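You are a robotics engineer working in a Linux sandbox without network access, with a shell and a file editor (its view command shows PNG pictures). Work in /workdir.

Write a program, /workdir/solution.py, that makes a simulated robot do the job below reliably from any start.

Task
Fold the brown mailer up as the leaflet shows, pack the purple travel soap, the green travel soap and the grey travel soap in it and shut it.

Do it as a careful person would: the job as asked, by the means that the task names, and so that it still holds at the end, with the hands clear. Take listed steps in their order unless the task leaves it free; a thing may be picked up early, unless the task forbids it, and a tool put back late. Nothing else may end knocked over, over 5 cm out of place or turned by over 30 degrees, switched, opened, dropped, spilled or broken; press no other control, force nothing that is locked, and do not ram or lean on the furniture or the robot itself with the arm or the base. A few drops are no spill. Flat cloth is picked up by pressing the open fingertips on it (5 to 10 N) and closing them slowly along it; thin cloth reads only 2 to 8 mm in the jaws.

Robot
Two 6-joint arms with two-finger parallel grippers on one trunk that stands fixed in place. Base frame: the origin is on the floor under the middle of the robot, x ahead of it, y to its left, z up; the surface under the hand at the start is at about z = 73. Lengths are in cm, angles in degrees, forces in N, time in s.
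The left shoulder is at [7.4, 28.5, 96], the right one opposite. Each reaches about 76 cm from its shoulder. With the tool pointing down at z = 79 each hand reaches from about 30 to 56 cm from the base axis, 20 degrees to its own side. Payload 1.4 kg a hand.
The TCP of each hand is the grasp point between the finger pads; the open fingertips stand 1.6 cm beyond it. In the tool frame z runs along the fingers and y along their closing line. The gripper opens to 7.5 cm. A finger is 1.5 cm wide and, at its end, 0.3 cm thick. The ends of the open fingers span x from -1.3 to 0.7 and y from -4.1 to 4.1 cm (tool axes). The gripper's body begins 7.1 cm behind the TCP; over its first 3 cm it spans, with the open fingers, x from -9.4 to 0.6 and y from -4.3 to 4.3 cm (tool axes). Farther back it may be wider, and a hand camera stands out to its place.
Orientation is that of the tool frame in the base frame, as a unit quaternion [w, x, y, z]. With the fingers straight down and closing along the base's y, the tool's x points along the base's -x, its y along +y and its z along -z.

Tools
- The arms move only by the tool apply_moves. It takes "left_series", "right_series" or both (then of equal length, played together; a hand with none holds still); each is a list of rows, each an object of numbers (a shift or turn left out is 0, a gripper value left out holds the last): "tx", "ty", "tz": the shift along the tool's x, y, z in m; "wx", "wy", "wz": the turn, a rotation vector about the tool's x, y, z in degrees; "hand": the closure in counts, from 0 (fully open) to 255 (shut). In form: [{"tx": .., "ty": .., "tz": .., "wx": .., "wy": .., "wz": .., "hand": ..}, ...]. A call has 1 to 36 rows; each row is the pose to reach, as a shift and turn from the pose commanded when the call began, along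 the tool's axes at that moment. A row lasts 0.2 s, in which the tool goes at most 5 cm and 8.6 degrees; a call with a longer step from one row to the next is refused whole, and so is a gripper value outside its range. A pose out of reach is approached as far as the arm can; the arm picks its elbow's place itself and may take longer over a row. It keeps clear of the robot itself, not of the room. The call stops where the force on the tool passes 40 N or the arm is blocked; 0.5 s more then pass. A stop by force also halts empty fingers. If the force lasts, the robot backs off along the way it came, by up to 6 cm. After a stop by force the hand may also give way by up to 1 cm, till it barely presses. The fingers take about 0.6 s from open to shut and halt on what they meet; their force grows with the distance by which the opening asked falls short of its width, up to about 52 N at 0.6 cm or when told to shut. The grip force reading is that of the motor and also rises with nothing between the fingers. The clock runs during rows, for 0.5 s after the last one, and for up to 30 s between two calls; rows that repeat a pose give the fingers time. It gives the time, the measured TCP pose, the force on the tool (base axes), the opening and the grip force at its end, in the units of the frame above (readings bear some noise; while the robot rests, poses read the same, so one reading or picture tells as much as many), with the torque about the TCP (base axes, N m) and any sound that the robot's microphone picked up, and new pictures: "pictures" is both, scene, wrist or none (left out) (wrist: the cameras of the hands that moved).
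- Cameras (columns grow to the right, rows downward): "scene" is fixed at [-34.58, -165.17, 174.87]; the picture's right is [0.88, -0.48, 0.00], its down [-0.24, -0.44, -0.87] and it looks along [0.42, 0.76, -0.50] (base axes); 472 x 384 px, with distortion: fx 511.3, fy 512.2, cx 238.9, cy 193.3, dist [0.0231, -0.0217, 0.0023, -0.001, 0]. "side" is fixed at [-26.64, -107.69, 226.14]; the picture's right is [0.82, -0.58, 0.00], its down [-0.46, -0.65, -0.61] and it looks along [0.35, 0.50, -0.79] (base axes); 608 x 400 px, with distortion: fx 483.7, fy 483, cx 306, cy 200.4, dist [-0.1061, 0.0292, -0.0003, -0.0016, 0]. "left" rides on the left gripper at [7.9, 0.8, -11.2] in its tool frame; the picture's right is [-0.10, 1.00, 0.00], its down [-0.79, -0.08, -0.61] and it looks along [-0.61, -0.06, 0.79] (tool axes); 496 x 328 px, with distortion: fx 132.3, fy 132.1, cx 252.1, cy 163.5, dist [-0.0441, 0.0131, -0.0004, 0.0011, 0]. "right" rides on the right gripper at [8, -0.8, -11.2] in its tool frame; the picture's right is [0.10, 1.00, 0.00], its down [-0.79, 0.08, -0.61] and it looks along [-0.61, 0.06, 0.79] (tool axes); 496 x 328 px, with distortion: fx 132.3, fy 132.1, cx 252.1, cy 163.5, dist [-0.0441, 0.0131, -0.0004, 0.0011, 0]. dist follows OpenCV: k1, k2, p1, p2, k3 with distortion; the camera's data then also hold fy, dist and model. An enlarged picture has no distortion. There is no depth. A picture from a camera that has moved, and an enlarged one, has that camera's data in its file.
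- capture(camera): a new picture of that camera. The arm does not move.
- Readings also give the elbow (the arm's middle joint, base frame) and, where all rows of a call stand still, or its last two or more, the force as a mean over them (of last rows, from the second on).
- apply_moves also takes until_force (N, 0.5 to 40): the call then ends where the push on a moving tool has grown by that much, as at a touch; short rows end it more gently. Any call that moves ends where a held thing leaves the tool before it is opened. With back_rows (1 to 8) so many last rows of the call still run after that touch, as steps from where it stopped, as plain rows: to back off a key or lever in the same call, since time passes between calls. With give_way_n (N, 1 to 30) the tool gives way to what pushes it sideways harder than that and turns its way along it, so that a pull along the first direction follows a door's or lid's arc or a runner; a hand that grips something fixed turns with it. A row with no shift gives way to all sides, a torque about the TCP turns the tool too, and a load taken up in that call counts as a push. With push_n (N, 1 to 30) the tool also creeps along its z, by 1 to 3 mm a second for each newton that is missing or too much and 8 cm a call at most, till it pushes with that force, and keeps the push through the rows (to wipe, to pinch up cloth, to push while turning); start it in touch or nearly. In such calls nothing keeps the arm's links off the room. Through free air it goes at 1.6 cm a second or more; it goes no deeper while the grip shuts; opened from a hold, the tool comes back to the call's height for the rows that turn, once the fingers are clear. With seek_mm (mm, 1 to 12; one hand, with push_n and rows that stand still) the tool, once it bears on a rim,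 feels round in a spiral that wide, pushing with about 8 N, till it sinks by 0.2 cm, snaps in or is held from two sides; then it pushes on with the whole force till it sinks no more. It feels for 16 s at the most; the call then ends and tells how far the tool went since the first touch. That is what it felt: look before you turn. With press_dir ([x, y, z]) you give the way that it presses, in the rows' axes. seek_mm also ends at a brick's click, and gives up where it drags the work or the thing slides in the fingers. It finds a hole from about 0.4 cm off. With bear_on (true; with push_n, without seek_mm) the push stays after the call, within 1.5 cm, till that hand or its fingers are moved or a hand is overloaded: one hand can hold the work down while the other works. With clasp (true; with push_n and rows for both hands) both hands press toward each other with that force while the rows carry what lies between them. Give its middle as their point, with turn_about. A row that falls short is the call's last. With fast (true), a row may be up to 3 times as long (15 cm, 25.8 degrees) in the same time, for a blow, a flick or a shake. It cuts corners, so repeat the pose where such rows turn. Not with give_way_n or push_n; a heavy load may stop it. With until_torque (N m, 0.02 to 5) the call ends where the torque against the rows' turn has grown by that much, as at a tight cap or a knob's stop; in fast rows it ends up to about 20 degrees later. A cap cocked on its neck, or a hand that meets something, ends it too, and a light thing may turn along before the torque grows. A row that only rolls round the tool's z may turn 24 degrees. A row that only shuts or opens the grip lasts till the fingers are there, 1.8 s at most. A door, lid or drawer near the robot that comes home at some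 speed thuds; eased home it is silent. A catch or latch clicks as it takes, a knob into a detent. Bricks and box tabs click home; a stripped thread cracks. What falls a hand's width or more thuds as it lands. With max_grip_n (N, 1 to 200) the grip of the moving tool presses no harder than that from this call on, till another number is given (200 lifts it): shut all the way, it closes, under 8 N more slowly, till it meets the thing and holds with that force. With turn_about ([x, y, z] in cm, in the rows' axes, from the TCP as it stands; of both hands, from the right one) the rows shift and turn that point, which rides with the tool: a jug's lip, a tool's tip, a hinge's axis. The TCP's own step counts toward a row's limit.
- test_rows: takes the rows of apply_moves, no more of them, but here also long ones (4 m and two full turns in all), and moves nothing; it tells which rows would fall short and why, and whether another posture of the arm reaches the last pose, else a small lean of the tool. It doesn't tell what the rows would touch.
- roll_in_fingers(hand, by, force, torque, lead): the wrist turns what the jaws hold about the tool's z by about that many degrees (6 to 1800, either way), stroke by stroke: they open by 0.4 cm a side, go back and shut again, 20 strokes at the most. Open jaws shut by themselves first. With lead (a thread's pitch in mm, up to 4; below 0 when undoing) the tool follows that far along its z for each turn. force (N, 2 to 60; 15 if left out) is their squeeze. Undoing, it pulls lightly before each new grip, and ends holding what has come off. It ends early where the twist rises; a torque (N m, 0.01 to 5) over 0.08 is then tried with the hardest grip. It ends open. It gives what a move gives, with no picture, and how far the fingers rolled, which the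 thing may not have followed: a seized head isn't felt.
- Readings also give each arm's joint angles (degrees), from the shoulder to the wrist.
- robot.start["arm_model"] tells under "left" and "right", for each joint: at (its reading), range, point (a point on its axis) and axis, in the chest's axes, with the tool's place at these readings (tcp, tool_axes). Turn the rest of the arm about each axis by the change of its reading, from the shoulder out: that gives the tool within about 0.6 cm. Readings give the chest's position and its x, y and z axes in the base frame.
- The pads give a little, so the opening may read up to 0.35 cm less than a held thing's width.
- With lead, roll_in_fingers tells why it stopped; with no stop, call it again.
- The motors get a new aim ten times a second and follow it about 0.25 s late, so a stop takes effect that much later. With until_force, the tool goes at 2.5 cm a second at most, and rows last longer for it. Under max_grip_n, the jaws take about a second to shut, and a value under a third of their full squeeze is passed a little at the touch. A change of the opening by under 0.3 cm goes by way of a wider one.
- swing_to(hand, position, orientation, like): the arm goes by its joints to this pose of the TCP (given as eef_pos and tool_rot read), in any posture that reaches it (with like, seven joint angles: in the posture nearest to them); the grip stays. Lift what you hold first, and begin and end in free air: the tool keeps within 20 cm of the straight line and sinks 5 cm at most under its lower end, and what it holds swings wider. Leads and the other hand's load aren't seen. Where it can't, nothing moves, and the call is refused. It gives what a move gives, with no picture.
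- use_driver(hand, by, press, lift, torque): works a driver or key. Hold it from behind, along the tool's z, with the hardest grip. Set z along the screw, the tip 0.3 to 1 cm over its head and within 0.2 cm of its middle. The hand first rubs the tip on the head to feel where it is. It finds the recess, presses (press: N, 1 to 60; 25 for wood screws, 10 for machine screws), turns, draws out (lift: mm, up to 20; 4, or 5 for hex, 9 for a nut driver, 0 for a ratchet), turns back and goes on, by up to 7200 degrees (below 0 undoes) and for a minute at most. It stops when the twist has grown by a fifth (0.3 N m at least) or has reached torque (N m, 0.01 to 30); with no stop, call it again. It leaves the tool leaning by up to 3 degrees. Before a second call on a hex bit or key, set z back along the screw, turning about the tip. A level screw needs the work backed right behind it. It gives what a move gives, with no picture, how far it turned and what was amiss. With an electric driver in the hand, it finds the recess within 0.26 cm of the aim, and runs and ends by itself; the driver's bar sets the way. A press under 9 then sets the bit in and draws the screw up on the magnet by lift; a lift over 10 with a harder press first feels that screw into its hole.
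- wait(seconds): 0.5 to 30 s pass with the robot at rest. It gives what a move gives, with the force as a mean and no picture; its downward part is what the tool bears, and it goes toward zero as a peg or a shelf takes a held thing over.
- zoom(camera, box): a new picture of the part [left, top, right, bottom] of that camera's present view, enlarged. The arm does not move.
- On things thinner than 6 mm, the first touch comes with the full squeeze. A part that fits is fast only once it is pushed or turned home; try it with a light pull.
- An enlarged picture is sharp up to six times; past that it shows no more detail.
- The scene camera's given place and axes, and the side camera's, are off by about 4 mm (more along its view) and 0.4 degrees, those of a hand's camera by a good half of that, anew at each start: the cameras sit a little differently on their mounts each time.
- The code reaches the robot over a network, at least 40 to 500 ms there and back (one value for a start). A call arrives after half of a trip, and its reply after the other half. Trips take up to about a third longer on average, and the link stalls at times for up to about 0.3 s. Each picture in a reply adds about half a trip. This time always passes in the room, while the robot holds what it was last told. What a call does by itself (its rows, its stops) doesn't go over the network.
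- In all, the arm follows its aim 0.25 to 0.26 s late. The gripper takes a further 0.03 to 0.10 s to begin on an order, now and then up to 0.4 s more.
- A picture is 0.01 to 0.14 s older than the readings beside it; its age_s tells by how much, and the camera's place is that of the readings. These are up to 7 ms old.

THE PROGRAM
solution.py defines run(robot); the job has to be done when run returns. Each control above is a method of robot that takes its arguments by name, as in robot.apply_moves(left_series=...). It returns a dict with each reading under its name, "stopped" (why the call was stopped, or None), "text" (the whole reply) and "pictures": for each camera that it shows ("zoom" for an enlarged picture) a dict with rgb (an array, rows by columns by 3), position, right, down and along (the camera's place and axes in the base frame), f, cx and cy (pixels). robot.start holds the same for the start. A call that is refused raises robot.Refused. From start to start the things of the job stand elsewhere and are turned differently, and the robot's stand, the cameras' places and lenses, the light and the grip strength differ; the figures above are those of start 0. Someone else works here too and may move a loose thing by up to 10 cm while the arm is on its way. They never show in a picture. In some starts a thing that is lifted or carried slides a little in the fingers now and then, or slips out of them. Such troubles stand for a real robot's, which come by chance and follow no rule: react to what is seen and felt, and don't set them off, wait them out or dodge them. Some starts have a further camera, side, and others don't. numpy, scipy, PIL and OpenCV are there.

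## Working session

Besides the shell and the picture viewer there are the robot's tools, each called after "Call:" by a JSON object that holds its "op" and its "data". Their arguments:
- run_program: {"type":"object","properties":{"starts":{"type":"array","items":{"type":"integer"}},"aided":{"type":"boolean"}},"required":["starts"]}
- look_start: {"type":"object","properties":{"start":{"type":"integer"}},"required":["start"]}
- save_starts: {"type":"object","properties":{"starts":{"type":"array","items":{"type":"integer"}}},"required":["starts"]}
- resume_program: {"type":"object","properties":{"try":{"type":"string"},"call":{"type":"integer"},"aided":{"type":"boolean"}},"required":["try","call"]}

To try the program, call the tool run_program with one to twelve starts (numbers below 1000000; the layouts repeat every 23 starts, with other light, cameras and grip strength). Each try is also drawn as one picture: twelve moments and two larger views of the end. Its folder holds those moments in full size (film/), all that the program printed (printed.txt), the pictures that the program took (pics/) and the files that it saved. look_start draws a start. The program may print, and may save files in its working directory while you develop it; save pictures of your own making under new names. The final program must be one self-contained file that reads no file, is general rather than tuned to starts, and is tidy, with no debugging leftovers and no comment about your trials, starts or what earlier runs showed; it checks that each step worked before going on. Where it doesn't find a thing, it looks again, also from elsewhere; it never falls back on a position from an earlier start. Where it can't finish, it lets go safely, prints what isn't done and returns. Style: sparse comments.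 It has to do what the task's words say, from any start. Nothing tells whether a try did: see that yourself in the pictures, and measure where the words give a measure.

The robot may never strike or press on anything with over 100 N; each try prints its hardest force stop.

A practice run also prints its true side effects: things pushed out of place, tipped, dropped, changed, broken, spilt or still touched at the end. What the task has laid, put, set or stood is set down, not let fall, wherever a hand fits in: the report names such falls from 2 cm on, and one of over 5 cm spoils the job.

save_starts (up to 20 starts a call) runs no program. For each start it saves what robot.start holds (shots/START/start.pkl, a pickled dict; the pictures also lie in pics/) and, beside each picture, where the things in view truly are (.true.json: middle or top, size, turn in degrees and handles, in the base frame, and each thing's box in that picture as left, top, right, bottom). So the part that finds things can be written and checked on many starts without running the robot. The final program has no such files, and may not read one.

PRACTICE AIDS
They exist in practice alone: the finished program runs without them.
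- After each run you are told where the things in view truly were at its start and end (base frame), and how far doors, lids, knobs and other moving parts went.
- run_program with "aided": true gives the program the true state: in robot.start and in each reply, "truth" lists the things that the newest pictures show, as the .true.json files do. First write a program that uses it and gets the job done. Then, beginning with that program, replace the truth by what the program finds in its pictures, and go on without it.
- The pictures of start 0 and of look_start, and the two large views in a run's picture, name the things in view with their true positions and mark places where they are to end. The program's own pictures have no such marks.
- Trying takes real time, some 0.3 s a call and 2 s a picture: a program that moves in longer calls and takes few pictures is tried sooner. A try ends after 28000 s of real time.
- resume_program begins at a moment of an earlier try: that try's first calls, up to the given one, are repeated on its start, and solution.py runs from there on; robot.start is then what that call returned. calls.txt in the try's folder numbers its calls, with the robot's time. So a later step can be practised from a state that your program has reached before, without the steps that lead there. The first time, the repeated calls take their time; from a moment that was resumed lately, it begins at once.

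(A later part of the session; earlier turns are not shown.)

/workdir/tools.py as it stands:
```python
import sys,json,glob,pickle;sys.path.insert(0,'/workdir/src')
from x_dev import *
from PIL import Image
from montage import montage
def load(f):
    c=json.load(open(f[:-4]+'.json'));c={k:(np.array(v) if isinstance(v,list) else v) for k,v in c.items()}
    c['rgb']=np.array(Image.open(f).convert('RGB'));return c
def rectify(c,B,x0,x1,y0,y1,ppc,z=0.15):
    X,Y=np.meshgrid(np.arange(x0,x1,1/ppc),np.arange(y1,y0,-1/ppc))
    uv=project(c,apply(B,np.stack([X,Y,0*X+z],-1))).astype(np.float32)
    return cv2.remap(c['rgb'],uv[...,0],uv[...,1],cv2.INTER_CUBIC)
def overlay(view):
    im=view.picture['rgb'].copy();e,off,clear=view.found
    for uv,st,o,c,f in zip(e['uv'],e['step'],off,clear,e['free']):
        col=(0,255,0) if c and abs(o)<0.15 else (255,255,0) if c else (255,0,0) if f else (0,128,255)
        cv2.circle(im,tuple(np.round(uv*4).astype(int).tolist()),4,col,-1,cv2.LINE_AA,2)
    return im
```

```bash
cd /workdir; cat src/d_sight.py src/e_motion.py
```

```text
from c_shape import *


def build_edges(step=0.6):
    points, outward, owner = [], [], []
    for i, (_, _, _, outline) in enumerate(PANELS.values()):
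        for a, b in zip(outline, np.roll(outline, -1, 0)):
            count = max(1, int(np.linalg.norm(b - a) / step))
            for s in (np.arange(count) + 0.5) / count:
                points.append([*(a + s * (b - a)), CARD / 2])
                outward.append(unit([(b - a)[1], (a - b)[0], 0]))
                owner.append(i)
    return np.array(points), np.array(outward), np.array(owner)


def build_lineage():
    carried = np.zeros((len(PANELS), len(HINGES)))
    for i, name in enumerate(PANELS):
        while name != 'base':
            carried[i, HINGES.index(name)] = 1
            name = PANELS[name][0]
    return carried


EDGE_POINTS, EDGE_OUTWARD, EDGE_OWNER = build_edges()
LINEAGE = build_lineage()


def small_pose(x):
    return pose(x[3:6], cv2.Rodrigues(np.radians(x[:3]))[0])


def twist(point, axis):
    return np.radians(np.r_[axis, cross(point, axis)])


def frame_twists(T):
    """The twists of a degree about, and a centimetre along, each axis of the frame."""
    return np.column_stack([twist(T[:3, 3], a) for a in T[:3, :3].T] + [np.r_[0, 0, 0, a] for a in T[:3, :3].T])


def first_hit(eye, points, frames):
    """For the ray through each point: how far on it meets card (1 = at the point), and on which panel."""
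    depth, which = np.full(len(points), np.inf), np.full(len(points), -1)
    for i, (frame, (_, _, _, outline)) in enumerate(zip(frames, PANELS.values())):
        back = inv(frame)
        o = apply(back, eye)
        d = apply(back, points) - o
        t = (CARD / 2 - o[2]) / np.where(abs(d[:, 2]) < 1e-9, 1e-9, d[:, 2])
        hit = (t > 0) & (t < depth) & inside(outline, o[:2] + t[:, None] * d[:, :2], 0.12)
        depth[hit], which[hit] = t[hit], i
    return depth, which


class View:
    """One picture, with the camera's pose as far as it is known."""

    def __init__(self, name, picture, reading=None):
        self.name, self.picture, self.reading = name, picture, reading
        u, _, v = np.linalg.svd(np.column_stack([picture[k] for k in ('right', 'down', 'along')]))
        self.pose = self.given = pose(picture['position'], u @ v)
        self.rgb = gaussian_filter(picture['rgb'].astype(np.float32), (0.7, 0.7, 0))
        self.light = self.rgb.sum(2) + 15
        self.red = (self.rgb[..., 0] - self.rgb[..., 1]) / self.light
        self.size = np.array(self.light.shape[::-1])

    def project(self, points):
        c = self.picture
        d = apply(inv(self.pose), points)
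        z = np.maximum(d[..., 2], 0.3 * np.linalg.norm(d, axis=-1))
        x, y = d[..., 0] / z, d[..., 1] / z
        k1, k2, p1, p2, k3 = c.get('dist', np.zeros(5))
        r = x * x + y * y
        g = 1 + k1 * r + k2 * r * r + k3 * r ** 3
        return np.stack([c['cx'] + c['f'] * (x * g + 2 * p1 * x * y + p2 * (r + 2 * x * x)),
                         c['cy'] + c.get('fy', c['f']) * (y * g + p1 * (r + 2 * y * y) + 2 * p2 * x * y)], -1)

    def shows(self, points, border=3):
        uv = self.project(points)
        d = apply(inv(self.pose), points)
        return np.all((uv > border) & (uv < self.size - 1 - border), -1) & (d[..., 2] > 0.3 * np.linalg.norm(d, axis=-1))

    def sample(self, image, uv):
        return map_coordinates(image, [uv[..., 1], uv[..., 0]], order=1, mode='nearest')

    def hidden(self, points, spheres):
        eye = self.pose[:3, 3]
        c = spheres[:, :3] - eye
        keep = np.linalg.norm(c, axis=1) > spheres[:, 3] + 3.5
        c, r = c[keep], spheres[keep, 3] + 0.25
        span = np.linalg.norm(points - eye, axis=1)
        along = (points - eye) / span[:, None] @ c.T
        return np.any((np.sum(c * c, 1) - along ** 2 < r * r) & (along > 0) & (along < span[:, None]), 1)

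    def edges(self, frames, spheres):
        """The mailer's edges that this view should show."""
        eye = self.pose[:3, 3]
        F = frames[EDGE_OWNER]
        X = np.einsum('nij,nj->ni', F[:, :3, :3], EDGE_POINTS) + F[:, :3, 3]
        out = np.einsum('nij,nj->ni', F[:, :3, :3], EDGE_OUTWARD)
        face = F[:, :3, 2]
        span = np.linalg.norm(X - eye, axis=1)
        across = np.cross(np.cross(face, out), X - eye)
        across /= np.linalg.norm(across, axis=1)[:, None]
        across *= np.where(np.sum(across * out, 1) < 0, -1, 1)[:, None]
        depth, _ = first_hit(eye, X - 0.05 * out, frames)
        keep = self.shows(X) & ((1 - depth) * span < 0.45)
        keep[keep] = ~self.hidden(X[keep], spheres)
        X, face, across, owner, out = X[keep], face[keep], across[keep], EDGE_OWNER[keep], out[keep]
        X = X + face * (CARD / 2 * np.clip(np.sum(face * across, 1) * 4, -1, 1))[:, None]
        free = np.all([first_hit(eye, X + d * across, frames)[1] < 0 for d in (0.3, 0.7)], 0)
        uv = self.project(X)
        tangent = self.project(X + 0.05 * np.cross(face, out)) - uv
        normal = tangent[:, ::-1] * [1, -1] / np.linalg.norm(tangent, axis=1)[:, None].clip(1e-9)
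        scale = np.sum((self.project(X + 0.05 * across) - uv) * normal, 1) / 0.05
        return dict(X=X, across=across, owner=owner, free=free, uv=uv, step=normal * scale[:, None], pixel=1 / abs(scale))

    def match(self, e, reach):
        """How far across each edge the picture shows it (cm), and how clearly."""
        reach = np.maximum(reach, 2.5 * e['pixel'])
        pitch = np.maximum(reach / 24, 0.6 * e['pixel'])
        s = np.arange(-30, 31) * pitch[:, None]
        red = self.sample(self.red, e['uv'][:, None] + s[..., None] * e['step'][:, None])
        score = (red[:, 4:-8] - red[:, 8:-4]) * (red[:, :-12] > 0.045) * (red[:, 12:] < red[:, :-12] - 0.06)
        score *= e['free'][:, None]
        s = s[:, 6:-6]
        best = np.argmax(np.minimum(score, 0.08) * (1.2 - (s / reach[:, None]) ** 2).clip(0), 1)[:, None]
        near = score * (abs(np.arange(s.shape[1]) - best) <= 4)
        peak = near.max(1)
        weight = (near - 0.5 * peak[:, None]).clip(0) + 1e-12
        return np.sum(weight * s, 1) / weight.sum(1), (peak > 0.02) * 1.0


class Sight:
    """Keeps the mailer's pose, its fold angles and the errors of arms and cameras, and fits them to pictures."""

    def __init__(self, arms):
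        self.arms = arms
        arm = [2.5, 2.5, 2, 2.5, 2.5, 3] + [0.6] * 6 + [0.5] * 6 + [0.25] * 6
        self.slots = {'left': slice(0, 24), 'right': slice(24, 48), 'scene': slice(48, 54), 'side': slice(54, 60)}
        self.errors = np.zeros(60)
        self.cover = np.diag(np.square(arm * 2 + [0.4, 0.4, 0.4, 0.4, 0.4, 0.8] * 2))
        self.local = {side: np.zeros(6) for side in SIDES}
        self.box = np.eye(4)
        self.angles = dict(FLAT)

    def true(self, side, reading):
        arm = self.arms[side]
        return arm.bent(reading, arm.error_terms(reading) @ self.errors[self.slots[side]][:18] + self.local[side])

    def aim(self, side, T):
        reading = T
        for _ in range(3):
            reading = reading @ inv(self.true(side, reading)) @ T
        return reading

    def frames(self, box=None, angles=None):
        return (self.box if box is None else box) @ np.array(list(panel_frames(angles or self.angles).values()))

    def place(self, view, errors=None, jitter=np.zeros(6)):
        """Sets the view's pose; gives its twists for the lasting errors and for the passing ones."""
        x = (self.errors if errors is None else errors)[self.slots[view.name]]
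        if view.reading is None:
            view.pose = view.given @ small_pose(x + 0.1 * jitter)
            return frame_twists(view.pose), 0.1 * frame_twists(view.pose)
        arm = self.arms[view.name]
        terms = arm.error_terms(view.reading)
        view.pose = arm.bent(view.reading, terms @ x[:18] + jitter) @ inv(view.reading) @ view.given @ small_pose(x[18:])
        joints = np.column_stack([twist(*s) for s in arm.screws(view.reading)])
        return np.hstack([joints @ terms, frame_twists(view.pose)]), joints

    def fit(self, views, spheres, slide, doubts, box=None, angles=None):
        """Fits the edges in the views. slide: doubt of the box's place (cm); doubts: of the folds (degrees)."""
        box0, angles0 = (self.box if box is None else box), (angles or self.angles)
        size = 79 + 6 * len(views)
        prior = np.diag(1 / np.r_[np.ones(60), slide * 4, slide, slide, [doubts.get(h, 1.0) for h in HINGES],
                                  [0.3] * 6 * len(views)] ** 2)
        prior[:60, :60] = np.linalg.inv(self.cover)
        u, cover, spread = np.zeros(size), np.linalg.inv(prior), np.linalg.inv(prior)
        for shrink in (1, 0.7, 0.5, 0.3, 0.2, 0.1, 0.05, 0, 0):
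            box = box0 @ small_pose(np.r_[0, 0, u[60:63], 0])
            angles = {h: angles0[h] + d for h, d in zip(HINGES, u[63:79])}
            frames = self.frames(box, angles)
            hinges = np.column_stack([twist(apply(F, p), F[:3, :3] @ cross(o, UP))
                                      for F, (_, p, o, _) in zip(frames[1:], list(PANELS.values())[1:])])
            parts = []
            for i, view in enumerate(views):
                lasting, passing = self.place(view, self.errors + u[:60], u[79 + 6 * i:85 + 6 * i])
                e = view.edges(frames, spheres)
                w = np.hstack([np.cross(e['X'], e['across']), e['across']])
                J = np.zeros((len(w), size))
                J[:, self.slots[view.name]] = -w @ lasting
                J[:, 79 + 6 * i:85 + 6 * i] = -w @ passing
                J[:, 60:63] = w @ frame_twists(box)[:, 2:5]
                J[:, 63:79] = w @ hinges * LINEAGE[e['owner']]
                reach = 0.3 + 2.2 * np.sqrt(np.sum(J @ (shrink ** 2 * spread + cover * (shrink < 1)) * J, 1)).clip(0, 2)
                offset, clear = view.match(e, reach)
                parts.append((J, offset, clear, reach, 0.1 + e['pixel'], e['owner'], e['free']))
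                view.found = e, offset, clear
            J, offset, clear, reach, noise, owner, free = map(np.concatenate, zip(*parts))
            step = np.zeros(size)
            for soft in (0.6, 0.35, 0.25):
                weight = clear / noise ** 2 / (1 + ((offset - J @ step) / (soft * reach)) ** 2) ** 2
                cover = np.linalg.inv(prior + J.T * weight @ J)
                step = cover @ (J.T @ (weight * offset) - prior @ u)
            u += step
        good = (clear > 0) & (abs(offset - J @ step) < 0.06 + noise * 0.6)
        return SimpleNamespace(
            box=box0 @ small_pose(np.r_[0, 0, u[60:63], 0]), angles={h: angles0[h] + d for h, d in zip(HINGES, u[63:79])},
            doubts=dict(zip(HINGES, np.sqrt(np.diag(cover))[63:79])), errors=self.errors + u[:60], cover=cover[:60, :60],
            local={v.name: u[79 + 6 * i:85 + 6 * i] for i, v in enumerate(views) if v.name in SIDES},
            good=int(good.sum()), share=good[free].mean() if free.any() else 0.0, strain=float(u @ prior @ u),
            support={n: (int(good[owner == i].sum()), int(np.sum(free & (owner == i)))) for i, n in enumerate(PANELS)})

    def accept(self, fit):
        self.box, self.angles, self.errors = fit.box, fit.angles, fit.errors
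        self.cover = fit.cover + 1e-4 * np.eye(60)
        self.local.update(fit.local)
from d_sight import *

SHELF = np.array([-10, -40, 80.5]), np.array([15.5, 40, 86.5])
TIP = np.array([0.15, 0.0, 1.5])
OPEN = 7.5


class Trouble(Exception):
    pass


def other(side):
    return SIDES[side == 'left']


def tip_at(point, R, tip=TIP):
    return pose(np.asarray(point, float) - R @ tip, R)


class Rig:
    """Moves the arms, in true coordinates, and looks."""

    def __init__(self, robot):
        self.robot = robot
        self.arms = {s: Arm(robot.start, s) for s in SIDES}
        self.sight = Sight(self.arms)
        self.fixed = {n: View(n, p) for n, p in robot.start['pictures'].items() if n not in SIDES}
        self.lenses = {s: View(s, robot.start['pictures'][s], read_pose(robot.start, s)) for s in SIDES}
        self.command = {s: read_pose(robot.start, s) for s in SIDES}
        self.opening = {s: OPEN for s in SIDES}
        self.grip_limit = {s: 200 for s in SIDES}
        self.reply = robot.start
        self.blocks = {}
        self.adrift = set()
        self.random = np.random.default_rng(0)

    def reading(self, side):
        return read_pose(self.reply, side)

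    def width(self, side):
        return self.reply[side + '_gripper_width']

    def where(self, side):
        return self.sight.true(side, self.reading(side))

    def spheres(self, side):
        return arm_spheres(self.arms[side], self.where(side), self.width(side))[0]

    def aim(self, side, T, force=None, tip=TIP):
        T = self.sight.aim(side, T)
        return self.arms[side].within(T if force is None else self.arms[side].pressing(T, tip, force))

    def play(self, plans, **options):
        """plans: for each hand, rows of (command, opening). Tells whether all of them ran as asked."""
        for first in range(0, max(map(len, plans.values())), 36):
            series = {}
            for side, rows in plans.items():
                series[side + '_series'] = []
                for T, opening in rows[first:first + 36]:
                    D = inv(self.command[side]) @ T
                    values = np.r_[D[:3, 3] / 100, rotvec(D[:3, :3]), np.clip(255 * (1 - opening / OPEN), 0, 255)]
                    series[side + '_series'].append(dict(zip(('tx', 'ty', 'tz', 'wx', 'wy', 'wz', 'hand'), values.tolist())))
                self.command[side], self.opening[side] = T, opening
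            self.reply = self.robot.apply_moves(**series, **options)
            if 'now the measured' in self.reply['text']:
                self.command.update({side: self.reading(side) for side in plans})
            if self.reply['stopped'] or 'out of reach' in self.reply['text']:
                self.adrift.update(SIDES)
                return False
        return True

    def anchor(self, side):
        """In free air, after a call that ended early: makes sure of the pose that the robot holds as commanded."""
        T = self.reading(side)
        try:
            self.reply = self.robot.swing_to(hand=side, position=T[:3, 3].tolist(), orientation=list(self.reply[side + '_tool_rot']),
                                             like=list(self.reply[side + '_joint angles']))
        except self.robot.Refused:
            pass
        self.command[side] = T
        self.adrift.discard(side)

    def together(self, commands, openings=None, speed=1.5, **options):
        """Leads each hand through its commands, all in step; speed: cm in a row."""
        plans = {side: [(self.command[side], self.opening[side])] for side in commands}
        for i in range(len(next(iter(commands.values())))):
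            gaps = [gap(plans[side][-1][0], commands[side][i]) for side in plans]
            count = 1 + int(max(max(far / speed, angle / min(8, 5 * speed)) for far, angle in gaps))
            for side, rows in plans.items():
                last, was = rows[-1]
                opening = openings[i] if openings is not None else was
                rows += [(blend(last, commands[side][i], s), was + s * (opening - was)) for s in np.arange(1, count + 1) / count]
        return self.play({side: rows[1:] for side, rows in plans.items()}, **options)

    def move(self, side, commands, opening=None, speed=1.5, grip=None, **options):
        if grip is not None and grip != self.grip_limit[side]:
            options['max_grip_n'] = self.grip_limit[side] = grip
        return self.together({side: commands}, None if opening is None else np.broadcast_to(opening, len(commands)), speed, **options)

    def jaws(self, side, opening, grip=200):
        return self.move(side, [self.command[side]], opening, grip=grip)

    def settle(self, side, T, within=0.12):
        """Goes straight to T and takes out what friction leaves."""
        goal = self.aim(side, T)
        self.move(side, [goal])
        for _ in range(3):
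            miss = goal[:3, 3] - self.reading(side)[:3, 3]
            if np.linalg.norm(miss) < within or np.linalg.norm(miss) > 1.0:
                break
            self.move(side, [pose(miss) @ self.command[side]])

    def wait(self, seconds):
        self.reply = self.robot.wait(seconds=seconds)

    def room_check(self, side, width):
        """A function that gives the clearances (cm) of this arm, at a pose, to everything known."""
        panels = [(F, p[3], apply(F, [*p[3].mean(0), 0])) for F, p in zip(self.sight.frames(), PANELS.values())
                  if apply(F, np.pad(p[3], ((0, 0), (0, 1))))[:, 2].max() > TABLE + 0.4]
        neighbour = self.spheres(other(side))

        def clearances(T):
            S, margin = arm_spheres(self.arms[side], T, width)
            card = 9.0
            for F, outline, middle in panels:
                close = S[np.linalg.norm(S[:, :3] - middle, axis=1) - S[:, 3] < 14]
                card = min(card, panel_distance(close, F, outline).min(initial=9))
            things = [block_distance(np.column_stack([apply(inv(F), S[:, :3]), S[:, 3]]), -half, half).min()
                      for F, half in self.blocks.values()]
            return np.array([margin / 2, np.min(S[:, 2] - S[:, 3]) - TABLE - CARD, block_distance(S[:-3], *SHELF).min(),
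                             mutual_distance(S, neighbour), card, min(things, default=9)])
        return clearances

    def route(self, side, goal, width):
        """A clear way by the joints from where the hand is to the goal, as poses."""
        arm, start = self.arms[side], self.where(side)
        clearances = self.room_check(side, width)
        ends = [(T, clearances(T)) for T in (start, goal)]
        q0, q1 = arm.solve(start)[0], arm.solve(goal)[0]
        if ends[1][1][0] < 0:
            raise Trouble('the %s hand cannot reach its place' % side)

        def at(q):
            return arm.bent(start, q - q0)

        def free(T):
            need = np.min([c - 0.25 + 0.2 * max(0, np.dot(gap(T, E), [1, 0.2]) - 1) for E, c in ends] + [np.full(6, 1.8)], 0)
            return np.all(clearances(T) > need)

        def steps(a, b):
            count = 1 + int(np.max(abs(b - a) * [1.0, 0.9, 0.7, 0.45, 0.35, 0.25]) / 1.6)
            return [a + s * (b - a) for s in np.arange(1, count + 1) / count]

        def joined(a, b):
            qs = steps(a, b)
            return all(free(at(q)) for q in qs[2::4] + qs[0::4] + qs[1::2])

        def exits(T, q):
            found = [q]
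            for shift in (6 * UP, -6 * T[:3, 2], 12 * UP, 10 * UP - 6 * T[:3, 2], 20 * UP):
                r, margin, _ = arm.solve(pose(shift) @ T)
                if margin > 2 and joined(q, r):
                    found.append(r)
            return found

        def ways():
            yield [q0, q1]
            outs, ins = exits(start, q0), exits(goal, q1)
            for a, b in sorted(((a, b) for a in outs for b in ins), key=lambda p: np.abs(np.r_[p[0] - q0, p[1] - q1]).sum()):
                yield [q0, a, b, q1]
            for i in range(150):
                a, b = outs[self.random.integers(len(outs))], ins[self.random.integers(len(ins))]
                via = np.clip((a + b) / 2 + self.random.normal(0, 10 + i / 5, 6), arm.range[:, 0] + 5, arm.range[:, 1] - 5)
                if np.allclose(arm.solve(at(via))[0], via, atol=0.5) and free(at(via)):
                    yield [q0, a, via, b, q1]

        for way in ways():
            legs = list(zip(way, way[1:]))
            if all(joined(a, b) for a, b in (legs[1:-1] or legs)):
                return [at(q) for a, b in legs if np.any(a != b) for q in steps(a, b)[::-2][::-1]] or [goal]
        raise Trouble('no clear way for the %s hand' % side)

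    def travel(self, side, goal, opening=None):
        opening = self.opening[side] if opening is None else opening
        if side in self.adrift:
            self.anchor(side)
        if opening < self.opening[side]:
            self.jaws(side, opening)
        way = self.route(side, goal, self.width(side))
        if not self.move(side, [self.aim(side, T) for T in way], speed=4.5):
            raise Trouble('the %s arm was stopped on its way' % side)
        if opening > self.opening[side]:
            self.jaws(side, opening)

    def picture(self, name, points):
        """An enlarged picture of the part of that camera's view that holds the points."""
        if name in SIDES:
            lens = self.lenses[name]
            lens.pose = self.where(name) @ inv(lens.reading) @ lens.given
            low, high = np.array([70, 0]), np.array([lens.size[0] - 70, 0.68 * lens.size[1]])
        else:
            lens = self.fixed[name]
            low, high = np.zeros(2), lens.size
        uv = lens.project(points[lens.shows(points)])
        if len(uv) < 3:
            return None
        a, b = np.clip(uv.min(0) - 8, low, high), np.clip(uv.max(0) + 8, low, high)
        half = np.max(np.maximum((b - a) / lens.size, 1 / 6)) * lens.size / 2
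        middle = np.clip((a + b) / 2, half, lens.size - half)
        reply = self.robot.zoom(camera=name, box=np.r_[middle - half, middle + half].round().astype(int).tolist())
        return View(name, reply['pictures']['zoom'], self.reading(name) if name in SIDES else None)

    def views(self, names):
        F = self.sight.frames()[EDGE_OWNER[::4]]
        points = np.einsum('nij,nj->ni', F[:, :3, :3], EDGE_POINTS[::4]) + F[:, :3, 3]
        return [v for v in (self.picture(n, points) for n in names) if v]

    def look(self, names, slide=0.5, doubts={}):
        fit = self.sight.fit(self.views(names), np.vstack([self.spheres(s) for s in SIDES]), slide, doubts)
        self.sight.accept(fit)
        return fit
```

```bash
cd /workdir; cat src/f_fold.py src/x_lab.py src/x_dev.py; cat solution.py; cat dry.py show.sh
```

```text
from e_motion import *

SIDE_OF = {1: 'right', -1: 'left'}
LETTER = {1: 'R', -1: 'L'}


def heading(T):
    return np.degrees(np.arctan2(T[1, 0], T[0, 0]))


def wrap(degrees):
    return (degrees + 180) % 360 - 180


def on_table(x, y, yaw):
    return pose([x, y, TABLE], rot(UP, yaw))


def on_wall(k, angle, x, r, off):
    """A point of the front (k = -1) or back wall: r from its crease, off outside its middle plane."""
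    c, s = np.cos(np.radians(angle)), np.sin(np.radians(angle))
    return np.array([x, k * (5.4 + r * c + off * s), CARD / 2 + r * s - off * c])


def slant(azimuth, dip):
    a, d = np.radians([azimuth, dip])
    return np.array([np.cos(a) * np.cos(d), np.sin(a) * np.cos(d), -np.sin(d)])


def facing(k, azimuth, dip, roll):
    """A hand's axes: it points along the slant, and its camera is rolled away from below. k = -1 mirrors it."""
    R = axes(slant(azimuth, dip), slant(azimuth, dip + 90)) @ rot(UP, roll)
    return axes(R[:, 2] * [k, 1, 1], R[:, 0] * [k, 1, 1])


class Folder(Rig):
    """The single folds. Poses are written for the box's right side; k = -1 mirrors them."""

    def tool(self, k, point, z, x, tip=TIP):
        m = np.array([k, 1, 1])
        return self.sight.box @ tip_at(m * point, axes(m * z, m * x), tip)

    def push(self, k, force):
        return self.sight.box[:3, :3] @ (np.array([k, 1, 1]) * force)

    def park(self, side):
        k = 1 if side == 'left' else -1
        self.travel(side, pose([33, 31 * k, 93], axes([0.35, -0.35 * k, -1], [-1, 0.5 * k, 0])))

    def drag(self, goal, force=6.0):
        """One stroke with a fingertip of each hand on the card."""
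        box = self.sight.box
        angle = wrap(heading(goal) - heading(box))
        spots, R = {}, {}
        for side, k in zip(SIDES, (1, -1)):
            spots[side] = apply(inv(box), box[:3, 3] + rot(UP, -angle / 2) @ [0, 11.5 * k, 0.25])
            R[side] = axes([0.45, -0.6 * k, -1], [-1, 0, 0])
            self.travel(side, tip_at(apply(box, spots[side]) + 2.5 * UP, R[side]), 0)

        def play(stages, speed=1.2):
            return self.together({s: [self.aim(s, tip_at(p, R[s]), f) for p, f in stages(s)] for s in SIDES}, speed=speed)

        def tips():
            return {s: apply(self.where(s), TIP) * [1, 1, 0] + (TABLE + 0.25) * UP for s in SIDES}

        play(lambda s: [(apply(box, spots[s]) + h * UP, -f * force * UP) for h, f in ((0, 0), (0, 1))], 0.4)
        spots = {s: apply(inv(box), p) for s, p in tips().items()}
        count = 2 + int(max(gap(box, goal)[0], abs(angle) / 5) / 1.0)
        play(lambda s: [(apply(blend(box, goal, u), spots[s]), -force * UP) for u in np.linspace(0, 1, count)])
        lead = {s: np.zeros(3) for s in SIDES}
        for _ in range(4):
            miss = {s: apply(goal, spots[s]) - p for s, p in tips().items()}
            self.note('miss', [m.round(2) for m in miss.values()])
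            if max(map(np.linalg.norm, miss.values())) < 0.4:
                break
            play(lambda s: [(apply(goal, spots[s]) + lead[s] + u * miss[s], -force * UP) for u in (0.33, 0.67, 1)])
            lead = {s: lead[s] + miss[s] for s in SIDES}
        now = tips()
        play(lambda s: [(apply(goal, spots[s]) + lead[s] + u * (now[s] - apply(goal, spots[s]) - lead[s]), -force * UP)
                        for u in (0.3, 0.6, 1)] + [(now[s] + h * UP, -f * force * UP) for h, f in ((0, 0.5), (0, 0), (1.5, 0), (4, 0))])
        self.sight.box = goal

    def carry(self, side, grasp, goal):
        self.travel(side, pose(6 * UP) @ grasp, OPEN)
        self.move(side, [self.aim(side, grasp)])
        self.jaws(side, 0, grip=15)
        self.move(side, [self.aim(side, pose(5 * UP) @ T) for T in (grasp, goal)] + [self.aim(side, goal)], speed=3)
        self.jaws(side, OPEN)
        self.move(side, [self.aim(side, pose(6 * UP) @ goal)])

    def pry(self, x, last, dwell):
        """One fingertip pins the front crease; the other grips the wall's edge and lifts it by friction."""
        arm, flat = self.arms['right'], self.sight.angles['front'] < 8
        level, share = (-2.2, 0.3) if flat else (2, 1)
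        axis, out = -self.sight.box[:3, 0], -self.sight.box[:3, 1]

        def tip(which=1.0):
            return np.array([0.55, -which * (self.width('right') / 2 + 0.1), 1.5])

        def jaws_at(height):
            R = rot([-1, 0, 0], level)
            return self.tool(1, [x, -5.55 if flat else -5.3, height], R @ [-0.5, 0, -1], R @ [1, 0, 0], [0.55, -3.85, 1.5])

        def bear(T, which, force=20):
            return arm.within(arm.pressing(T, tip(which), -force * UP))

        def state(tag):
            self.note(tag, self.tip_in_box('right', tip()).round(2), self.tip_in_box('right', tip(-1)).round(2), self.width('right'))

        self.travel('right', jaws_at(2.5 if flat else 5), OPEN)
        self.look(['right'], 0.7, {'front': 3})
        self.settle('right', jaws_at(1.3))
        self.move('right', [pose(-UP) @ self.command['right'], bear(self.sight.aim('right', jaws_at(0.1)), share)], speed=0.45)
        for left in (2, 1, 0):
            for _ in range(2 * flat):
                self.move('right', [bear(self.reading('right'), share)])
            self.jaws('right', 5.0, grip=10)
            state('shut')
            short = OPEN - self.width('right')
            if not (flat and left and 0.42 < short < 1.8):
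                break
            T = self.reading('right')
            raised, step = turn(apply(T, tip(-1)), axis, -4) @ T, pose(-out * short / 2)
            self.move('right', [bear(raised, -1, 14), bear(step @ raised, -1, 14)], [5.0, OPEN], speed=0.8)
            self.move('right', [bear(step @ T, share)], speed=0.8)
        T = self.reading('right')
        self.move('right', [bear(turn(apply(T, tip()), axis, a) @ T, 1) for a in np.r_[0:6:2, np.linspace(10, last, 7)]], speed=1.3)
        held = self.width('right') > 5.5 and not self.reply['stopped']
        state('HELD' if held else 'LOST')
        self.mark('rolled')
        if held and dwell:
            self.wait(dwell)
        self.jaws('right', OPEN)
        T = self.reading('right')
        self.move('right', [T, pose(2 * UP) @ T, pose(6 * UP - 3 * T[:3, 2]) @ T])
        return held

    def spot(self, k, point, attitude, tip=TIP):
        return self.sight.box @ tip_at(np.array([k, 1, 1]) * point, facing(k, *attitude), tip)

    def lead(self, k, path, attitude, force=(0, 0, 0), speed=1.2, **options):
        """Leads the fingertips through points of the box's frame."""
        side = SIDE_OF[k]
        attitude, force = np.broadcast_to(attitude, (len(path), 3)), np.broadcast_to(force, (len(path), 3))
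        return self.move(side, [self.aim(side, self.spot(k, p, a), self.push(k, f)) for p, a, f in zip(path, attitude, force)],
                         speed=speed, **options)

    def hold(self, k, spot, attitude, force, height=1.0):
        point = np.array([*spot, CARD])
        back = -slant(*attitude[:2])
        self.travel(SIDE_OF[k], self.spot(k, point + height * UP + 3 * back, attitude), 0)
        self.lead(k, [point + height * UP], attitude)
        self.lead(k, [point - 0.2 * UP, point], attitude, [0 * UP, -force * UP], 0.5)
        self.held = k, point, attitude

    def unhold(self):
        k, point, attitude = self.held
        self.lead(k, [point, point + UP - 5 * slant(*attitude[:2])], attitude)

    def tip_in_box(self, side, tip=TIP):
        return apply(inv(self.sight.box) @ self.where(side), tip)

    def guide(self, k, point, attitude, limit, gain=0.7, speed=1.0):
        """A step against an unknown load: what the tip is left short of its point adds to its push."""
        side = SIDE_OF[k]
        T = self.spot(k, point, attitude)
        self.move(side, [self.aim(side, T, self.effort)], speed=speed)
        miss = apply(T, TIP) - apply(self.where(side), TIP)
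        self.effort = self.effort + gain * self.arms[side].stiffness(T, TIP) @ miss
        self.effort *= min(1, limit / np.linalg.norm(self.effort).clip(1e-9))
        return np.linalg.norm(miss)

    def sweep(self, k, wall, x, attitudes, start, peak, dwell):
        """The shut fingers press the front (wall = -1) or back wall over, from outside, to the peak angle."""
        side = SIDE_OF[k]

        def attitude(angle):
            return [np.interp(angle, list(attitudes), v) for v in zip(*attitudes.values())]

        def load(angle):
            return self.push(k, (on_wall(wall, angle, 0, 0, 0) - on_wall(wall, angle, 0, 0, 1)) * angle / 20)

        self.effort, last = np.zeros(3), 0
        for i, angle in enumerate(np.r_[np.linspace(start, peak, int((peak - start) / 12) + 2), [peak] * 4]):
            self.effort, last = self.effort + load(angle) - load(last), angle
            miss = self.guide(k, on_wall(wall, angle, x, 6.1, 0.6), attitude(angle), 15)
            self.note(round(angle), self.tip_in_box(side).round(1), round(miss, 2), (self.sight.box[:3, :3].T @ self.effort).round(1))
            if i % 3 == 1:
                self.mark('%d' % angle)
            if angle == peak and miss < 0.25:
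                break
        self.wait(dwell)
        self.mark('peak', side)
        angles = np.linspace(peak, 0.6 * peak - 15, 9)
        self.lead(k, [on_wall(wall, a, x, 6.1, 0.8) for a in angles], [attitude(a) for a in angles],
                  [self.sight.box[:3, :3].T @ load(a) * [k, 1, 1] * max(0, 1 - i / 5) for i, a in enumerate(angles)])

    def raise_back(self):
        rest, presser, rod = self.sight.angles['front'], (135, 66, 0), (190, 17, 90)
        arc = [on_wall(-1, a, 0, 5.3, -0.25) for a in np.linspace(rest + 8, 0, 7)]
        self.travel('left', self.spot(-1, arc[0] + 4 * UP, presser), 0)
        self.lead(-1, arc[:1], presser)
        self.lead(-1, arc, presser, np.outer(np.linspace(0, 4, 7), -UP), 0.3)
        self.mark('seesaw', 'left')
        under = on_wall(1, 30, 8.3, 6.1, 0.6)
        flat, outside = self.sight.box, self.spot(1, under + [11, 0, 0], rod)
        self.sight.box = flat @ turn([0, -5.4, 0], [1, 0, 0], rest - 20)
        self.travel('right', outside, 0)
        self.sight.box = flat
        self.lead(1, [under], rod)
        self.mark('under', 'right')
        self.lead(-1, arc[::-1] + [arc[0] + 3 * UP], presser, speed=0.8)
        self.mark('lowered')
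        self.hold(-1, (-3, -1), (128, 43, -55), 20, 3)
        self.mark('holding', 'left')
        self.sweep(1, 1, 8.3, {40: rod, 100: (198, 20, 90), 150: (205, 42, 110)}, 42, 148, 12)
        self.lead(1, [on_wall(1, 70, 19, 8, 0.8)], (194, 20, 90))
        self.unhold()

    def finish_front(self):
        self.hold(1, (3.5, 3.4), (146, 63, -35), 16)
        attitudes = {30: (122, 30, 70), 150: (115, 54, 90)}
        start = self.sight.angles['front'] - 5
        self.travel('left', self.spot(-1, on_wall(-1, start - 10, 4, 10, 0.8), attitudes[30]), 0)
        self.sweep(-1, -1, 3.5, attitudes, start, 148, 12)
        self.lead(-1, [on_wall(-1, 70, 5, 10, 1)], attitudes[30])
        self.unhold()

    def mark(self, *a):
        pass

    def note(self, *a):
        pass
import pickle,json,os
from e_motion import *
from x_dev import say,true_angles,true_base,SHORT
from c_vis0 import true_box
class Counted:
    def __init__(s,robot,n=0): s.r=robot;s.n=n;s.start=robot.start;s.Refused=robot.Refused;s.truth={};s.loud=True
    def __getattr__(s,k):
        f=getattr(s.r,k)
        def g(**kw):
            s.n+=1;r=f(**kw)
            extra=[l for l in r['text'].split('\n') if l and not l.startswith(('t:','stops so far','left_','right_','chest','left joints allow','right joints allow'))]
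            if k!='zoom' and k!='capture' and (extra or r['stopped']): say('   !',s.n,k,r['stopped'],extra)
            s.last=r
            if r.get('truth'): s.truth.update(true_angles(r));s.things=r['truth']
            return r
        return g
def save(job,name):
    r=job.robot;job.robot=None
    pickle.dump((r.n,job),open(name+'.pkl','wb'));job.robot=r
    say('== checkpoint',name,r.n,'t',job.reply['t'])
def restore(robot,path):
    n,job=pickle.load(open('/workdir/runs/'+path+'.pkl','rb'));job.robot=Counted(robot,n)
    if os.environ.get('DRY'): robot.T=dict(job.command);robot.w=dict(job.opening);job.reply=robot.reply()
    if not hasattr(job,'adrift'): job.adrift=set(SIDES)
    return job
def yaw_of(B): return np.degrees(np.arctan2(B[1,0],B[0,0]))
def snap(job,tag,cam='scene',at=(0,3,4),size=50,keys=None):
    r=job.robot;r.truth={}
    P=apply(job.sight.box,np.array(at)+np.array([[1,0,0],[-1,0,0],[0,1,0],[0,-1,0],[0,0,.6],[0,0,-.3]])*size*0.4)
    v=job.picture(cam,P)
    if v is not None:
        os.makedirs('snaps',exist_ok=True)
        im=v.picture['rgb'].copy();cv2.putText(im,'%d %s'%(r.n,tag),(4,16),0,0.55,(255,255,0),1,cv2.LINE_AA)
        cv2.imwrite('snaps/%04d.png'%r.n,im[...,::-1])
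    b=true_base(r.last)
    say('#',r.n,tag,b and (b[0][:2],b[0][2],b[1],b[2]),{k:round(v) for k,v in r.truth.items() if abs(v)>0.6 and (not keys or k in keys)})
def tipinfo(job,side,tip=TIP):
    B=job.sight.box
    return 'tip',apply(inv(B)@job.where(side),tip).round(2),'F',(B[:3,:3].T@job.arms[side].exerted(job.command[side],job.reading(side),tip)).round(1),'w',job.width(side)
def sync(job,cams=('scene','side')):
    """Takes box pose and fold angles from the truth."""
    for c in cams:
        if c in job.fixed:
            r=job.robot.capture(camera=c)
            if true_base(r): job.sight.box=true_box(r['truth'])
            job.sight.angles.update(true_angles(r))
from f_fold import *
CAM=dict(cam='scene',at=(0,3,4),size=50)
def _mark(job,tag,side=None,tip=TIP):
    snap(job,tag,**CAM)
    if side: say('     ',*tipinfo(job,side,tip))
Folder.mark=_mark
Folder.note=lambda j,*a: say('     ',*a)

def closeup(job,side,tag,tip,size=9,keys=None):
    r=job.robot;r.truth={}
    P=apply(job.where(side),np.array(tip)+np.array([[1,0,0],[-1,0,0],[0,1,0],[0,-1,0]])*size*0.2)
    v=job.picture(side,P);os.makedirs('snaps',exist_ok=True)
    im=v.picture['rgb'].copy();im=(255*(im/255.)**.7).astype(np.uint8);cv2.putText(im,'%s'%(tag),(4,36),0,0.7,(255,255,0),2,cv2.LINE_AA)
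    cv2.imwrite('snaps/%04d.png'%r.n,im[...,::-1])
    say('#',r.n,tag,{k:round(v) for k,v in r.truth.items() if abs(v)>0.6 and (not keys or k in keys)},*tipinfo(job,side,tip),job.reply[side+'_grip_force'])
def check(job,names=('left','right','scene'),slide=1.0,doubts={}):
    r=job.robot;r.truth={}
    f=job.look(names,slide,doubts);S=job.sight;b=true_base(r.last)
    say('  look',S.box[:2,3].round(2),round(heading(S.box),1),'true',b and (b[0][:2],b[1]),'share %.2f'%f.share,{k:(round(S.angles[k]),round(f.doubts[k]),r.truth.get(k) and round(r.truth[k])) for k in doubts})
    return f
from a_core import *
def rows(C,Ts,hand=None):
    out=[]
    for T in Ts:
        D=inv(C)@T; w=rotvec(D[:3,:3]); t=D[:3,3]/100
        r=dict(tx=t[0],ty=t[1],tz=t[2],wx=w[0],wy=w[1],wz=w[2])
        if hand is not None: r['hand']=hand
        out.append({k:float(v) for k,v in r.items()})
    return out
def project(cam,P):
    d=np.asarray(P,float)-cam['position']
    x=d@cam['right']/(d@cam['along']);y=d@cam['down']/(d@cam['along'])
    k1,k2,p1,p2,k3=cam.get('dist',np.zeros(5));r2=x*x+y*y;g=1+k1*r2+k2*r2*r2+k3*r2**3
    return np.stack([cam['cx']+cam['f']*(x*g+2*p1*x*y+p2*(r2+2*x*x)),cam['cy']+cam.get('fy',cam['f'])*(y*g+p1*(r2+2*y*y)+2*p2*x*y)],-1)
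class Dev:
    def __init__(s,robot,cams=None):
        s.robot=robot; s.C={k:read_pose(robot.start,k) for k in SIDES}; s.last=robot.start
        s.cams=cams or robot.start['pictures']
    def go(self,s,T,hand=None,v=3,w=7,**k):
        C=self.C
        d,a=gap(C[s],T); n=int(max(d/v,a/w))+1
        return self.path(s,[blend(C[s],T,(i+1)/n) for i in range(n)],hand,**k)
    def path(self,s,Ts,hand=None,**k):
        C=self.C;T=Ts[-1]
        r=self.robot.apply_moves(**{s+'_series':rows(C[s],Ts,hand)},**k)
        C[s]=T;self.last=r
        import pickle
        with open('moves.pkl','ab') as f: pickle.dump((s,T,{k:v for k,v in r.items() if k!='pictures'}),f)
        M=read_pose(r,s)
        if 'now the measured' in r['text'] or 'out of reach' in r['text']: C[s]=M
        extra=[l for l in r['text'].split('\n') if not l.startswith(('t:','left_','right_','chest','left joints allow','right joints allow'))]
        say(s,T[:3,3].round(2),'err',(M[:3,3]-T[:3,3]).round(2),rotvec(M[:3,:3]@T[:3,:3].T).round(1),r[s+'_ft_force'],r[s+'_gripper_width'],r['stopped'],r['t'],extra)
        return r
    def look(s,cam,P,size):
        c=s.cams[cam];uv=project(c,P);h,w=c['rgb'].shape[:2] if 'rgb' in c else c['shape']
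        a=size*c['f']/np.linalg.norm(P-c['position'])/2;b=a*h/w
        u=np.clip(uv[0],a,w-a);v=np.clip(uv[1],b,h-b)
        return s.robot.zoom(camera=cam,box=[int(round(x)) for x in (u-a,v-b,u+a,v+b)])
np.set_printoptions(suppress=True,linewidth=200)
def say(*a):
    with open('log.txt','a') as f: print(*a,file=f)
SHORT={'front wall':'front','back wall':'back','lid':'lid','tuck flap':'tuck'}
for _s,_k in (('left','L'),('right','R')):
    SHORT.update({_s+' outer wall':'outer'+_k,_s+' wall top':'top'+_k,_s+' inner wall':'inner'+_k,_s+' front ear':'ear_f'+_k,_s+' back ear':'ear_b'+_k,_s+' lid wing':'wing'+_k})
def true_angles(r):
    return {SHORT[t['name'][13:]]:t['now'] for t in r.get('truth',[]) if 'now' in t}
def true_base(r):
    m=[t for t in r.get('truth',[]) if t['name']=='brown mailer']
    return m and (m[0]['centre'],m[0]['yaw'],m[0]['tilt'])
import sys
sys.path.insert(0,'/workdir/src')
from x_lab import *
DRY=os.environ.get('DRY')
def run(robot):
    j=restore(robot,'048_start14/dragged');S=j.sight
    j.pry(3.5,50,0);S.angles['front']=19
    j.pry(3.5,55,4);S.angles['front']=38
    j.park('right');check(j,doubts={'front':10})
    save(j,'half')
    if S.angles['front']<30: return
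    j.raise_back();j.mark('done');S.angles['back']=88
    save(j,'back')
    if DRY: j.finish_front()
"""Dry run of solution.py on an ideal kinematic robot without pictures."""
import sys,os,pickle,json,runpy,time
sys.path.insert(0,'/workdir/src')
from a_core import *
class Mock:
    class Refused(Exception): pass
    def __init__(s,n):
        s.start=pickle.load(open(f'/workdir/shots/{n}/start.pkl','rb'))
        s.start['truth']=json.load(open(f'/workdir/shots/{n}/pics/000_scene.true.json'))['things']
        s.T={k:read_pose(s.start,k) for k in SIDES};s.w={k:7.5 for k in SIDES};s.t=0;s.A={k:Arm(s.start,k) for k in SIDES}
    def reply(s):
        r=dict(stopped=None,text='',t=round(s.t,1),pictures={})
        for k in SIDES:
            x,y,z,w=Rot.from_matrix(s.T[k][:3,:3]).as_quat()
            r.update({k+'_eef_pos':s.T[k][:3,3].copy(),k+'_tool_rot':[w,x,y,z],k+'_gripper_width':s.w[k],k+'_ft_force':[0,0,0],k+'_grip_force':0,k+'_joint angles':[0]*7})
        return r
    def apply_moves(s,**kw):
        txt=''
        for k in SIDES:
            rows=kw.get(k+'_series')
            if not rows: continue
            assert len(rows)<=36;T0=last=s.T[k];low=99
            for r in rows:
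                T=T0@pose(100*np.array([r['tx'],r['ty'],r['tz']]),Rot.from_rotvec([r['wx'],r['wy'],r['wz']],degrees=True).as_matrix())
                d,a=gap(last,T);assert d<=5 and a<=8.6,(d,a);last=T
                q,m,_=s.A[k].solve(T)
                if m<low: low,ql=m,q
            if low<3: txt+='MARGIN %s %.1f %s'%(k,low,ql.round())
            s.T[k]=T;s.w[k]=round(7.5*(1-r['hand']/255),2);n=len(rows)
        s.t+=.5+.2*n;r=s.reply();r['text']=txt;return r
    def swing_to(s,**k): return s.reply()
    def wait(s,seconds): s.t+=seconds;return s.reply()
    def capture(s,camera): return dict(stopped=None,text='',pictures={camera:s.start['pictures'][camera]})
    def zoom(s,camera,box):
        p=dict(s.start['pictures'][camera]);p['rgb']=p['rgb']*0
        if camera in SIDES:
            D=s.T[camera]@inv(read_pose(s.start,camera));p['position']=apply(D,p['position'])
            for k in ('right','down','along'): p[k]=D[:3,:3]@p[k]
        return dict(stopped=None,text='',pictures={'zoom':p})
if __name__=='__main__':
    os.system('rm -rf /tmp/dry;mkdir -p /tmp/dry');os.chdir('/tmp/dry');os.environ['DRY']='1'
    m=Mock(int(sys.argv[1]));import x_lab;x_lab.MOCK=m;t=time.time()
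    try: runpy.run_path('/workdir/solution.py')['run'](m)
    finally: os.system("grep -v '^#' log.txt | grep -E '!|==' | cut -c1-200 | tail -30");print('robot time',round(m.t),'cpu',round(time.time()-t))
#!/bin/bash
d=$(ls -d /workdir/runs/*/ | sort | tail -1); echo $d; cat $d/log.txt | cut -c1-${C:-240} | tail -${N:-40}; tail -${P:-12} $d/printed.txt
rm -f /workdir/v.png; python3 /workdir/montage.py ${1:-4} ${2:-0.8} $(ls $d/snaps/*.png | tail -${M:-12} | head -${H:-99})
```

View /workdir/start0/pics/000_scene.png

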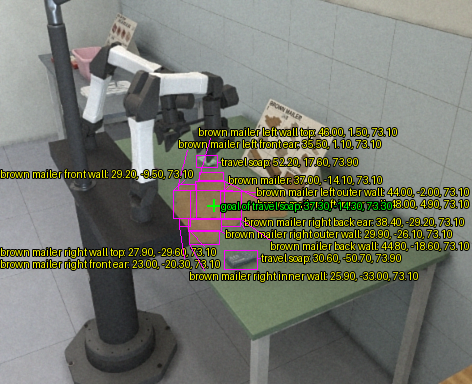

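```bash
cd /workdir; cat design.py opt.py g5.py; ls runs | tail -5; ls runs/053_start14; cat shots/14/pics/000_scene.true.json | head -c 3500
```

```text
from tools import *
from c_shape import *
import itertools
st=pickle.load(open('/workdir/shots/14/start.pkl','rb'));A={s:Arm(st,s) for s in SIDES}
SHELF=(np.array([-10,-40,80.5]),np.array([15.5,40,86.5]))
def BOX(x0,y0=0,yaw=0): return pose([x0,y0,73],rot(UP,yaw-90))
def at(p,R,tp=(0.15,0,1.5)): return pose(p,R)@pose(-np.array(tp))
def ev(side,B,T,w,ang={},skip=(),other=None,tipz=-0.5):
    S,m=arm_spheres(A[side],B@T,w);n=len(hand_spheres(round(float(w),1)))
    far=np.r_[hand_spheres(round(float(w),1))[:,2]<tipz,np.ones(len(S)-n,bool)]
    o=dict(joint=m/5,table=(S[far,2]-S[far,3]).min()-73,shelf=block_distance(S[:-3],*SHELF).min())
    F=panel_frames({**FLAT,**ang})
    for k in PANELS:
        if F[k][2,2]>0.99 and abs(F[k][2,3])<0.5: continue
        if k+'!' in skip: continue
        d=panel_distance(S,B@F[k],PANELS[k][3]);o[k]=d[far].min() if k in skip else d.min()
    if other is not None: o['other']=mutual_distance(S,other)+1
    return o
def worst(os_):
    o={}
    for x in os_:
        for k,v in x.items(): o[k]=min(o.get(k,99),v)
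    return o
def fmt(o,lim=2.5): return ' '.join('%s %.1f'%(k,v) for k,v in sorted(o.items(),key=lambda t:t[1]) if v<lim or k=='joint')
def zdir(az,inc): return np.array([np.cos(np.radians(az))*np.cos(np.radians(inc)),np.sin(np.radians(az))*np.cos(np.radians(inc)),-np.sin(np.radians(inc))])
from design import *
from f_fold import on_wall,slant,facing
def P_(k,p,o,tip=(0.15,0,1.5)): return at(np.array(p,float)*[k,1,1],facing(k,*o),tip)
def sph(side,B,T,w=0): return arm_spheres(A[side],B@T,w)[0]
def score(o,w={}):
    v=np.array([(x+w.get(k,0))*(0.6 if k in('shelf','other','joint') else 1) for k,x in o.items()])
    return -np.log(np.exp(-2*v).sum())/2
def search(f,x0,step,w={},n=400,seed=0,lo=None,hi=None):
    rng=np.random.default_rng(seed);x=np.array(x0,float);step=np.array(step,float);best=score(f(x),w)
    for i in range(n):
        y=x+step*rng.normal(size=len(x))*(rng.random(len(x))<0.5)*(1-0.85*i/n)
        if lo is not None: y=np.clip(y,lo,hi)
        s=score(f(y),w)
        if s>best: best,x=s,y
    return x,best
def pre(o,p): return {(p+k if k not in('shelf','other','joint') else k):v for k,v in o.items()}
def show(f,x,lim=3): print(np.round(x,1).tolist(),'|',fmt(f(x),lim))
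from opt import *
import sys
B=BOX(45,3,-33)
def off(side,T,F,tip=(0.15,0,1.5)):
    C=A[side].pressing(T,np.array(tip),-F*UP);return np.round(gap(T,C),1),(A[side].solve(C)[0]-A[side].solve(T)[0]).round(1)
print(off('left',B@P_(-1,(2,-3,.3),(135,52,60)),14))
print(off('left',B@P_(-1,(-3,-1,.3),(128,43,-55)),20))
print(off('right',B@P_(1,(3.5,3.4,.3),(146,63,-35)),16))
R=rot([-1,0,0],55);print(off('right',B@at([3.5,-5.3,.3],axes(R@[-.5,0,-1],R@[1,0,0]),(0.55,-3.5,1.5)),20,(0.55,-3.5,1.5)))
Bs=[BOX(36,3,-35),BOX(46,3,-35)]
def H(x):
    o=[]
    for B in Bs:
        T=P_(-1,(-3,x[3],.3),x[:3])
        o.append(ev('left',B,T,0,{'front':30,'back':122}));o[-1]['off']=(8-off('left',B@T,20)[0][0])/2
    return worst(o)
for y in (-1,0,1):
  for x0 in ([120,60,90,y],[130,65,0,y]):
    x,s=search(H,x0,[10,5,20,0],{},150);show(H,x)
049_start14
050_start14
051_start14
052_start14
053_start14
back.pkl
calls.txt
film
film.png
half.pkl
log.txt
pics
printed.txt
snaps
solution.py
{"time_s": 0.0, "things": [{"name": "brown mailer", "centre": [46.9, -2.9, 73.1], "size": [20.6, 10.8, 0.3], "yaw": -85.0, "tilt": 0, "foot_top_z": [73.0, 73.3], "box": [215, 160, 261, 218]}, {"name": "travel soap", "centre": [42.4, 25.9, 73.9], "size": [9.1, 5.0, 1.8], "yaw": 11.0, "tilt": 0, "foot_top_z": [73.0, 74.8], "box": [233, 112, 261, 125]}, {"name": "brown mailer inside", "top": [47.3, -2.8, 73.3], "size": [16.2, 8.1], "yaw": -85.0}, {"name": "travel soap", "centre": [54.5, 37.3, 73.9], "size": [9.1, 5.0, 1.8], "yaw": 102.0, "tilt": 0, "foot_top_z": [73.0, 74.8], "box": [280, 92, 295, 112]}, {"name": "travel soap", "centre": [49.8, -45.8, 73.9], "size": [9.1, 5.0, 1.8], "yaw": -98.0, "tilt": 0, "foot_top_z": [73.0, 74.8], "box": [193, 300, 224, 341]}, {"name": "brown mailer left front ear", "centre": [36.9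, 8.7, 73.1], "handles": [[37.1, 10.5, 73.1]], "moves": "turns", "axis": [1.0, 0.09, 0.0], "pivot": [36.9, 6.3, 73.1], "now": -0.0, "shut_open": [90.0, 0.0], "box": [207, 147, 229, 161]}, {"name": "brown mailer left wall top", "centre": [45.2, 15.0, 73.1], "moves": "turns", "axis": [1.0, 0.09, 0.0], "pivot": [45.3, 14.7, 73.1], "now": 0.0, "shut_open": [90.0, 0.0], "box": [232, 142, 262, 147]}, {"name": "brown mailer left inner wall", "centre": [44.9, 19.0, 73.1], "handles": [[44.6, 21.8, 73.1]], "moves": "turns", "axis": [1.0, 0.09, 0.0], "pivot": [45.2, 15.4, 73.1], "now": 0.0, "shut_open": [90.0, 0.0], "box": [232, 126, 265, 146]}, {"name": "brown mailer left outer wall", "centre": [45.6, 11.1, 73.1], "moves": "turns", "axis": [1.0, 0.09, 0.0], "pivot": [45.9, 7.4, 73.1], "now": -0.0, "shut_open": [90.0, 0.0], "box": [228, 143, 264, 164]}, {"name": "brown mailer front wall", "centre": [37.9, -3.7, 73.1], "moves": "turns", "axis": [-0.09, 1.0, 0.0], "pivot": [41.5, -3.4, 73.1], "now": -0.0, "shut_open": [90.0, 0.0], "box": [193, 158, 228, 213]}, {"name": "brown mailer right front ear", "centre": [39.1, -16.0, 73.1], "handles": [[39.6, -17.8, 73.1]], "moves": "turns", "axis": [-1.0, -0.09, 0.0], "pivot": [38.7, -13.6, 73.1], "now": -0.0, "shut_open": [90.0, 0.0], "box": [192, 209, 215, 226]}, {"name": "brown mailer left back ear", "centre": [54.6, 10.3, 73.1], "handles": [[54.1, 12.0, 73.1]], "moves": "turns", "axis": [1.0, 0.09, 0.0], "pivot": [55.0, 7.9, 73.1], "now": 0.0, "shut_open": [90.0, 0.0], "box": [261, 154, 282, 168]}, {"name": "brown mailer right outer wall", "centre": [48.1, -16.8, 73.1], "moves": "turns", "axis": [-1.0, -0.09, 0.0], "pivot": [47.8, -13.2, 73.1], "now": -0.0, "shut_open": [90.0, 0.0], "box": [211, 214, 251, 240]}, {"name": "brown mailer right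 wall top", "centre": [48.5, -20.8, 73.1], "moves": "turns", "axis": [-1.0, -0.09, 0.0], "pivot": [48.4, -20.4, 73.1], "now": 0.0, "shut_open": [90.0, 0.0], "box": [211, 235, 246, 242]}, {"name": "brown mailer right inner wall", "centre": [48.8, -24.7, 73.1], "handles": [[49.1, -27.5, 73.1]], "moves": "turns", "axis": [-1.0, -0.09, 0.0], "pivot": [48.5, -21.1, 73.1], "now": 0.0, "shut_open": [90.0, 0.0], "box": [207, 236, 245, 264]}, {"name": "brown mailer back wall", "centre": [55.9, -2.0, 73.1], "moves": "turns", "axis": [0.09, -1.0, 0.0], "pivot": [52.2, -2.4, 73.1], "now": -0.0, "shut_open": [90.0, 0.0], "box": [251, 165, 282, 221]}]}
```

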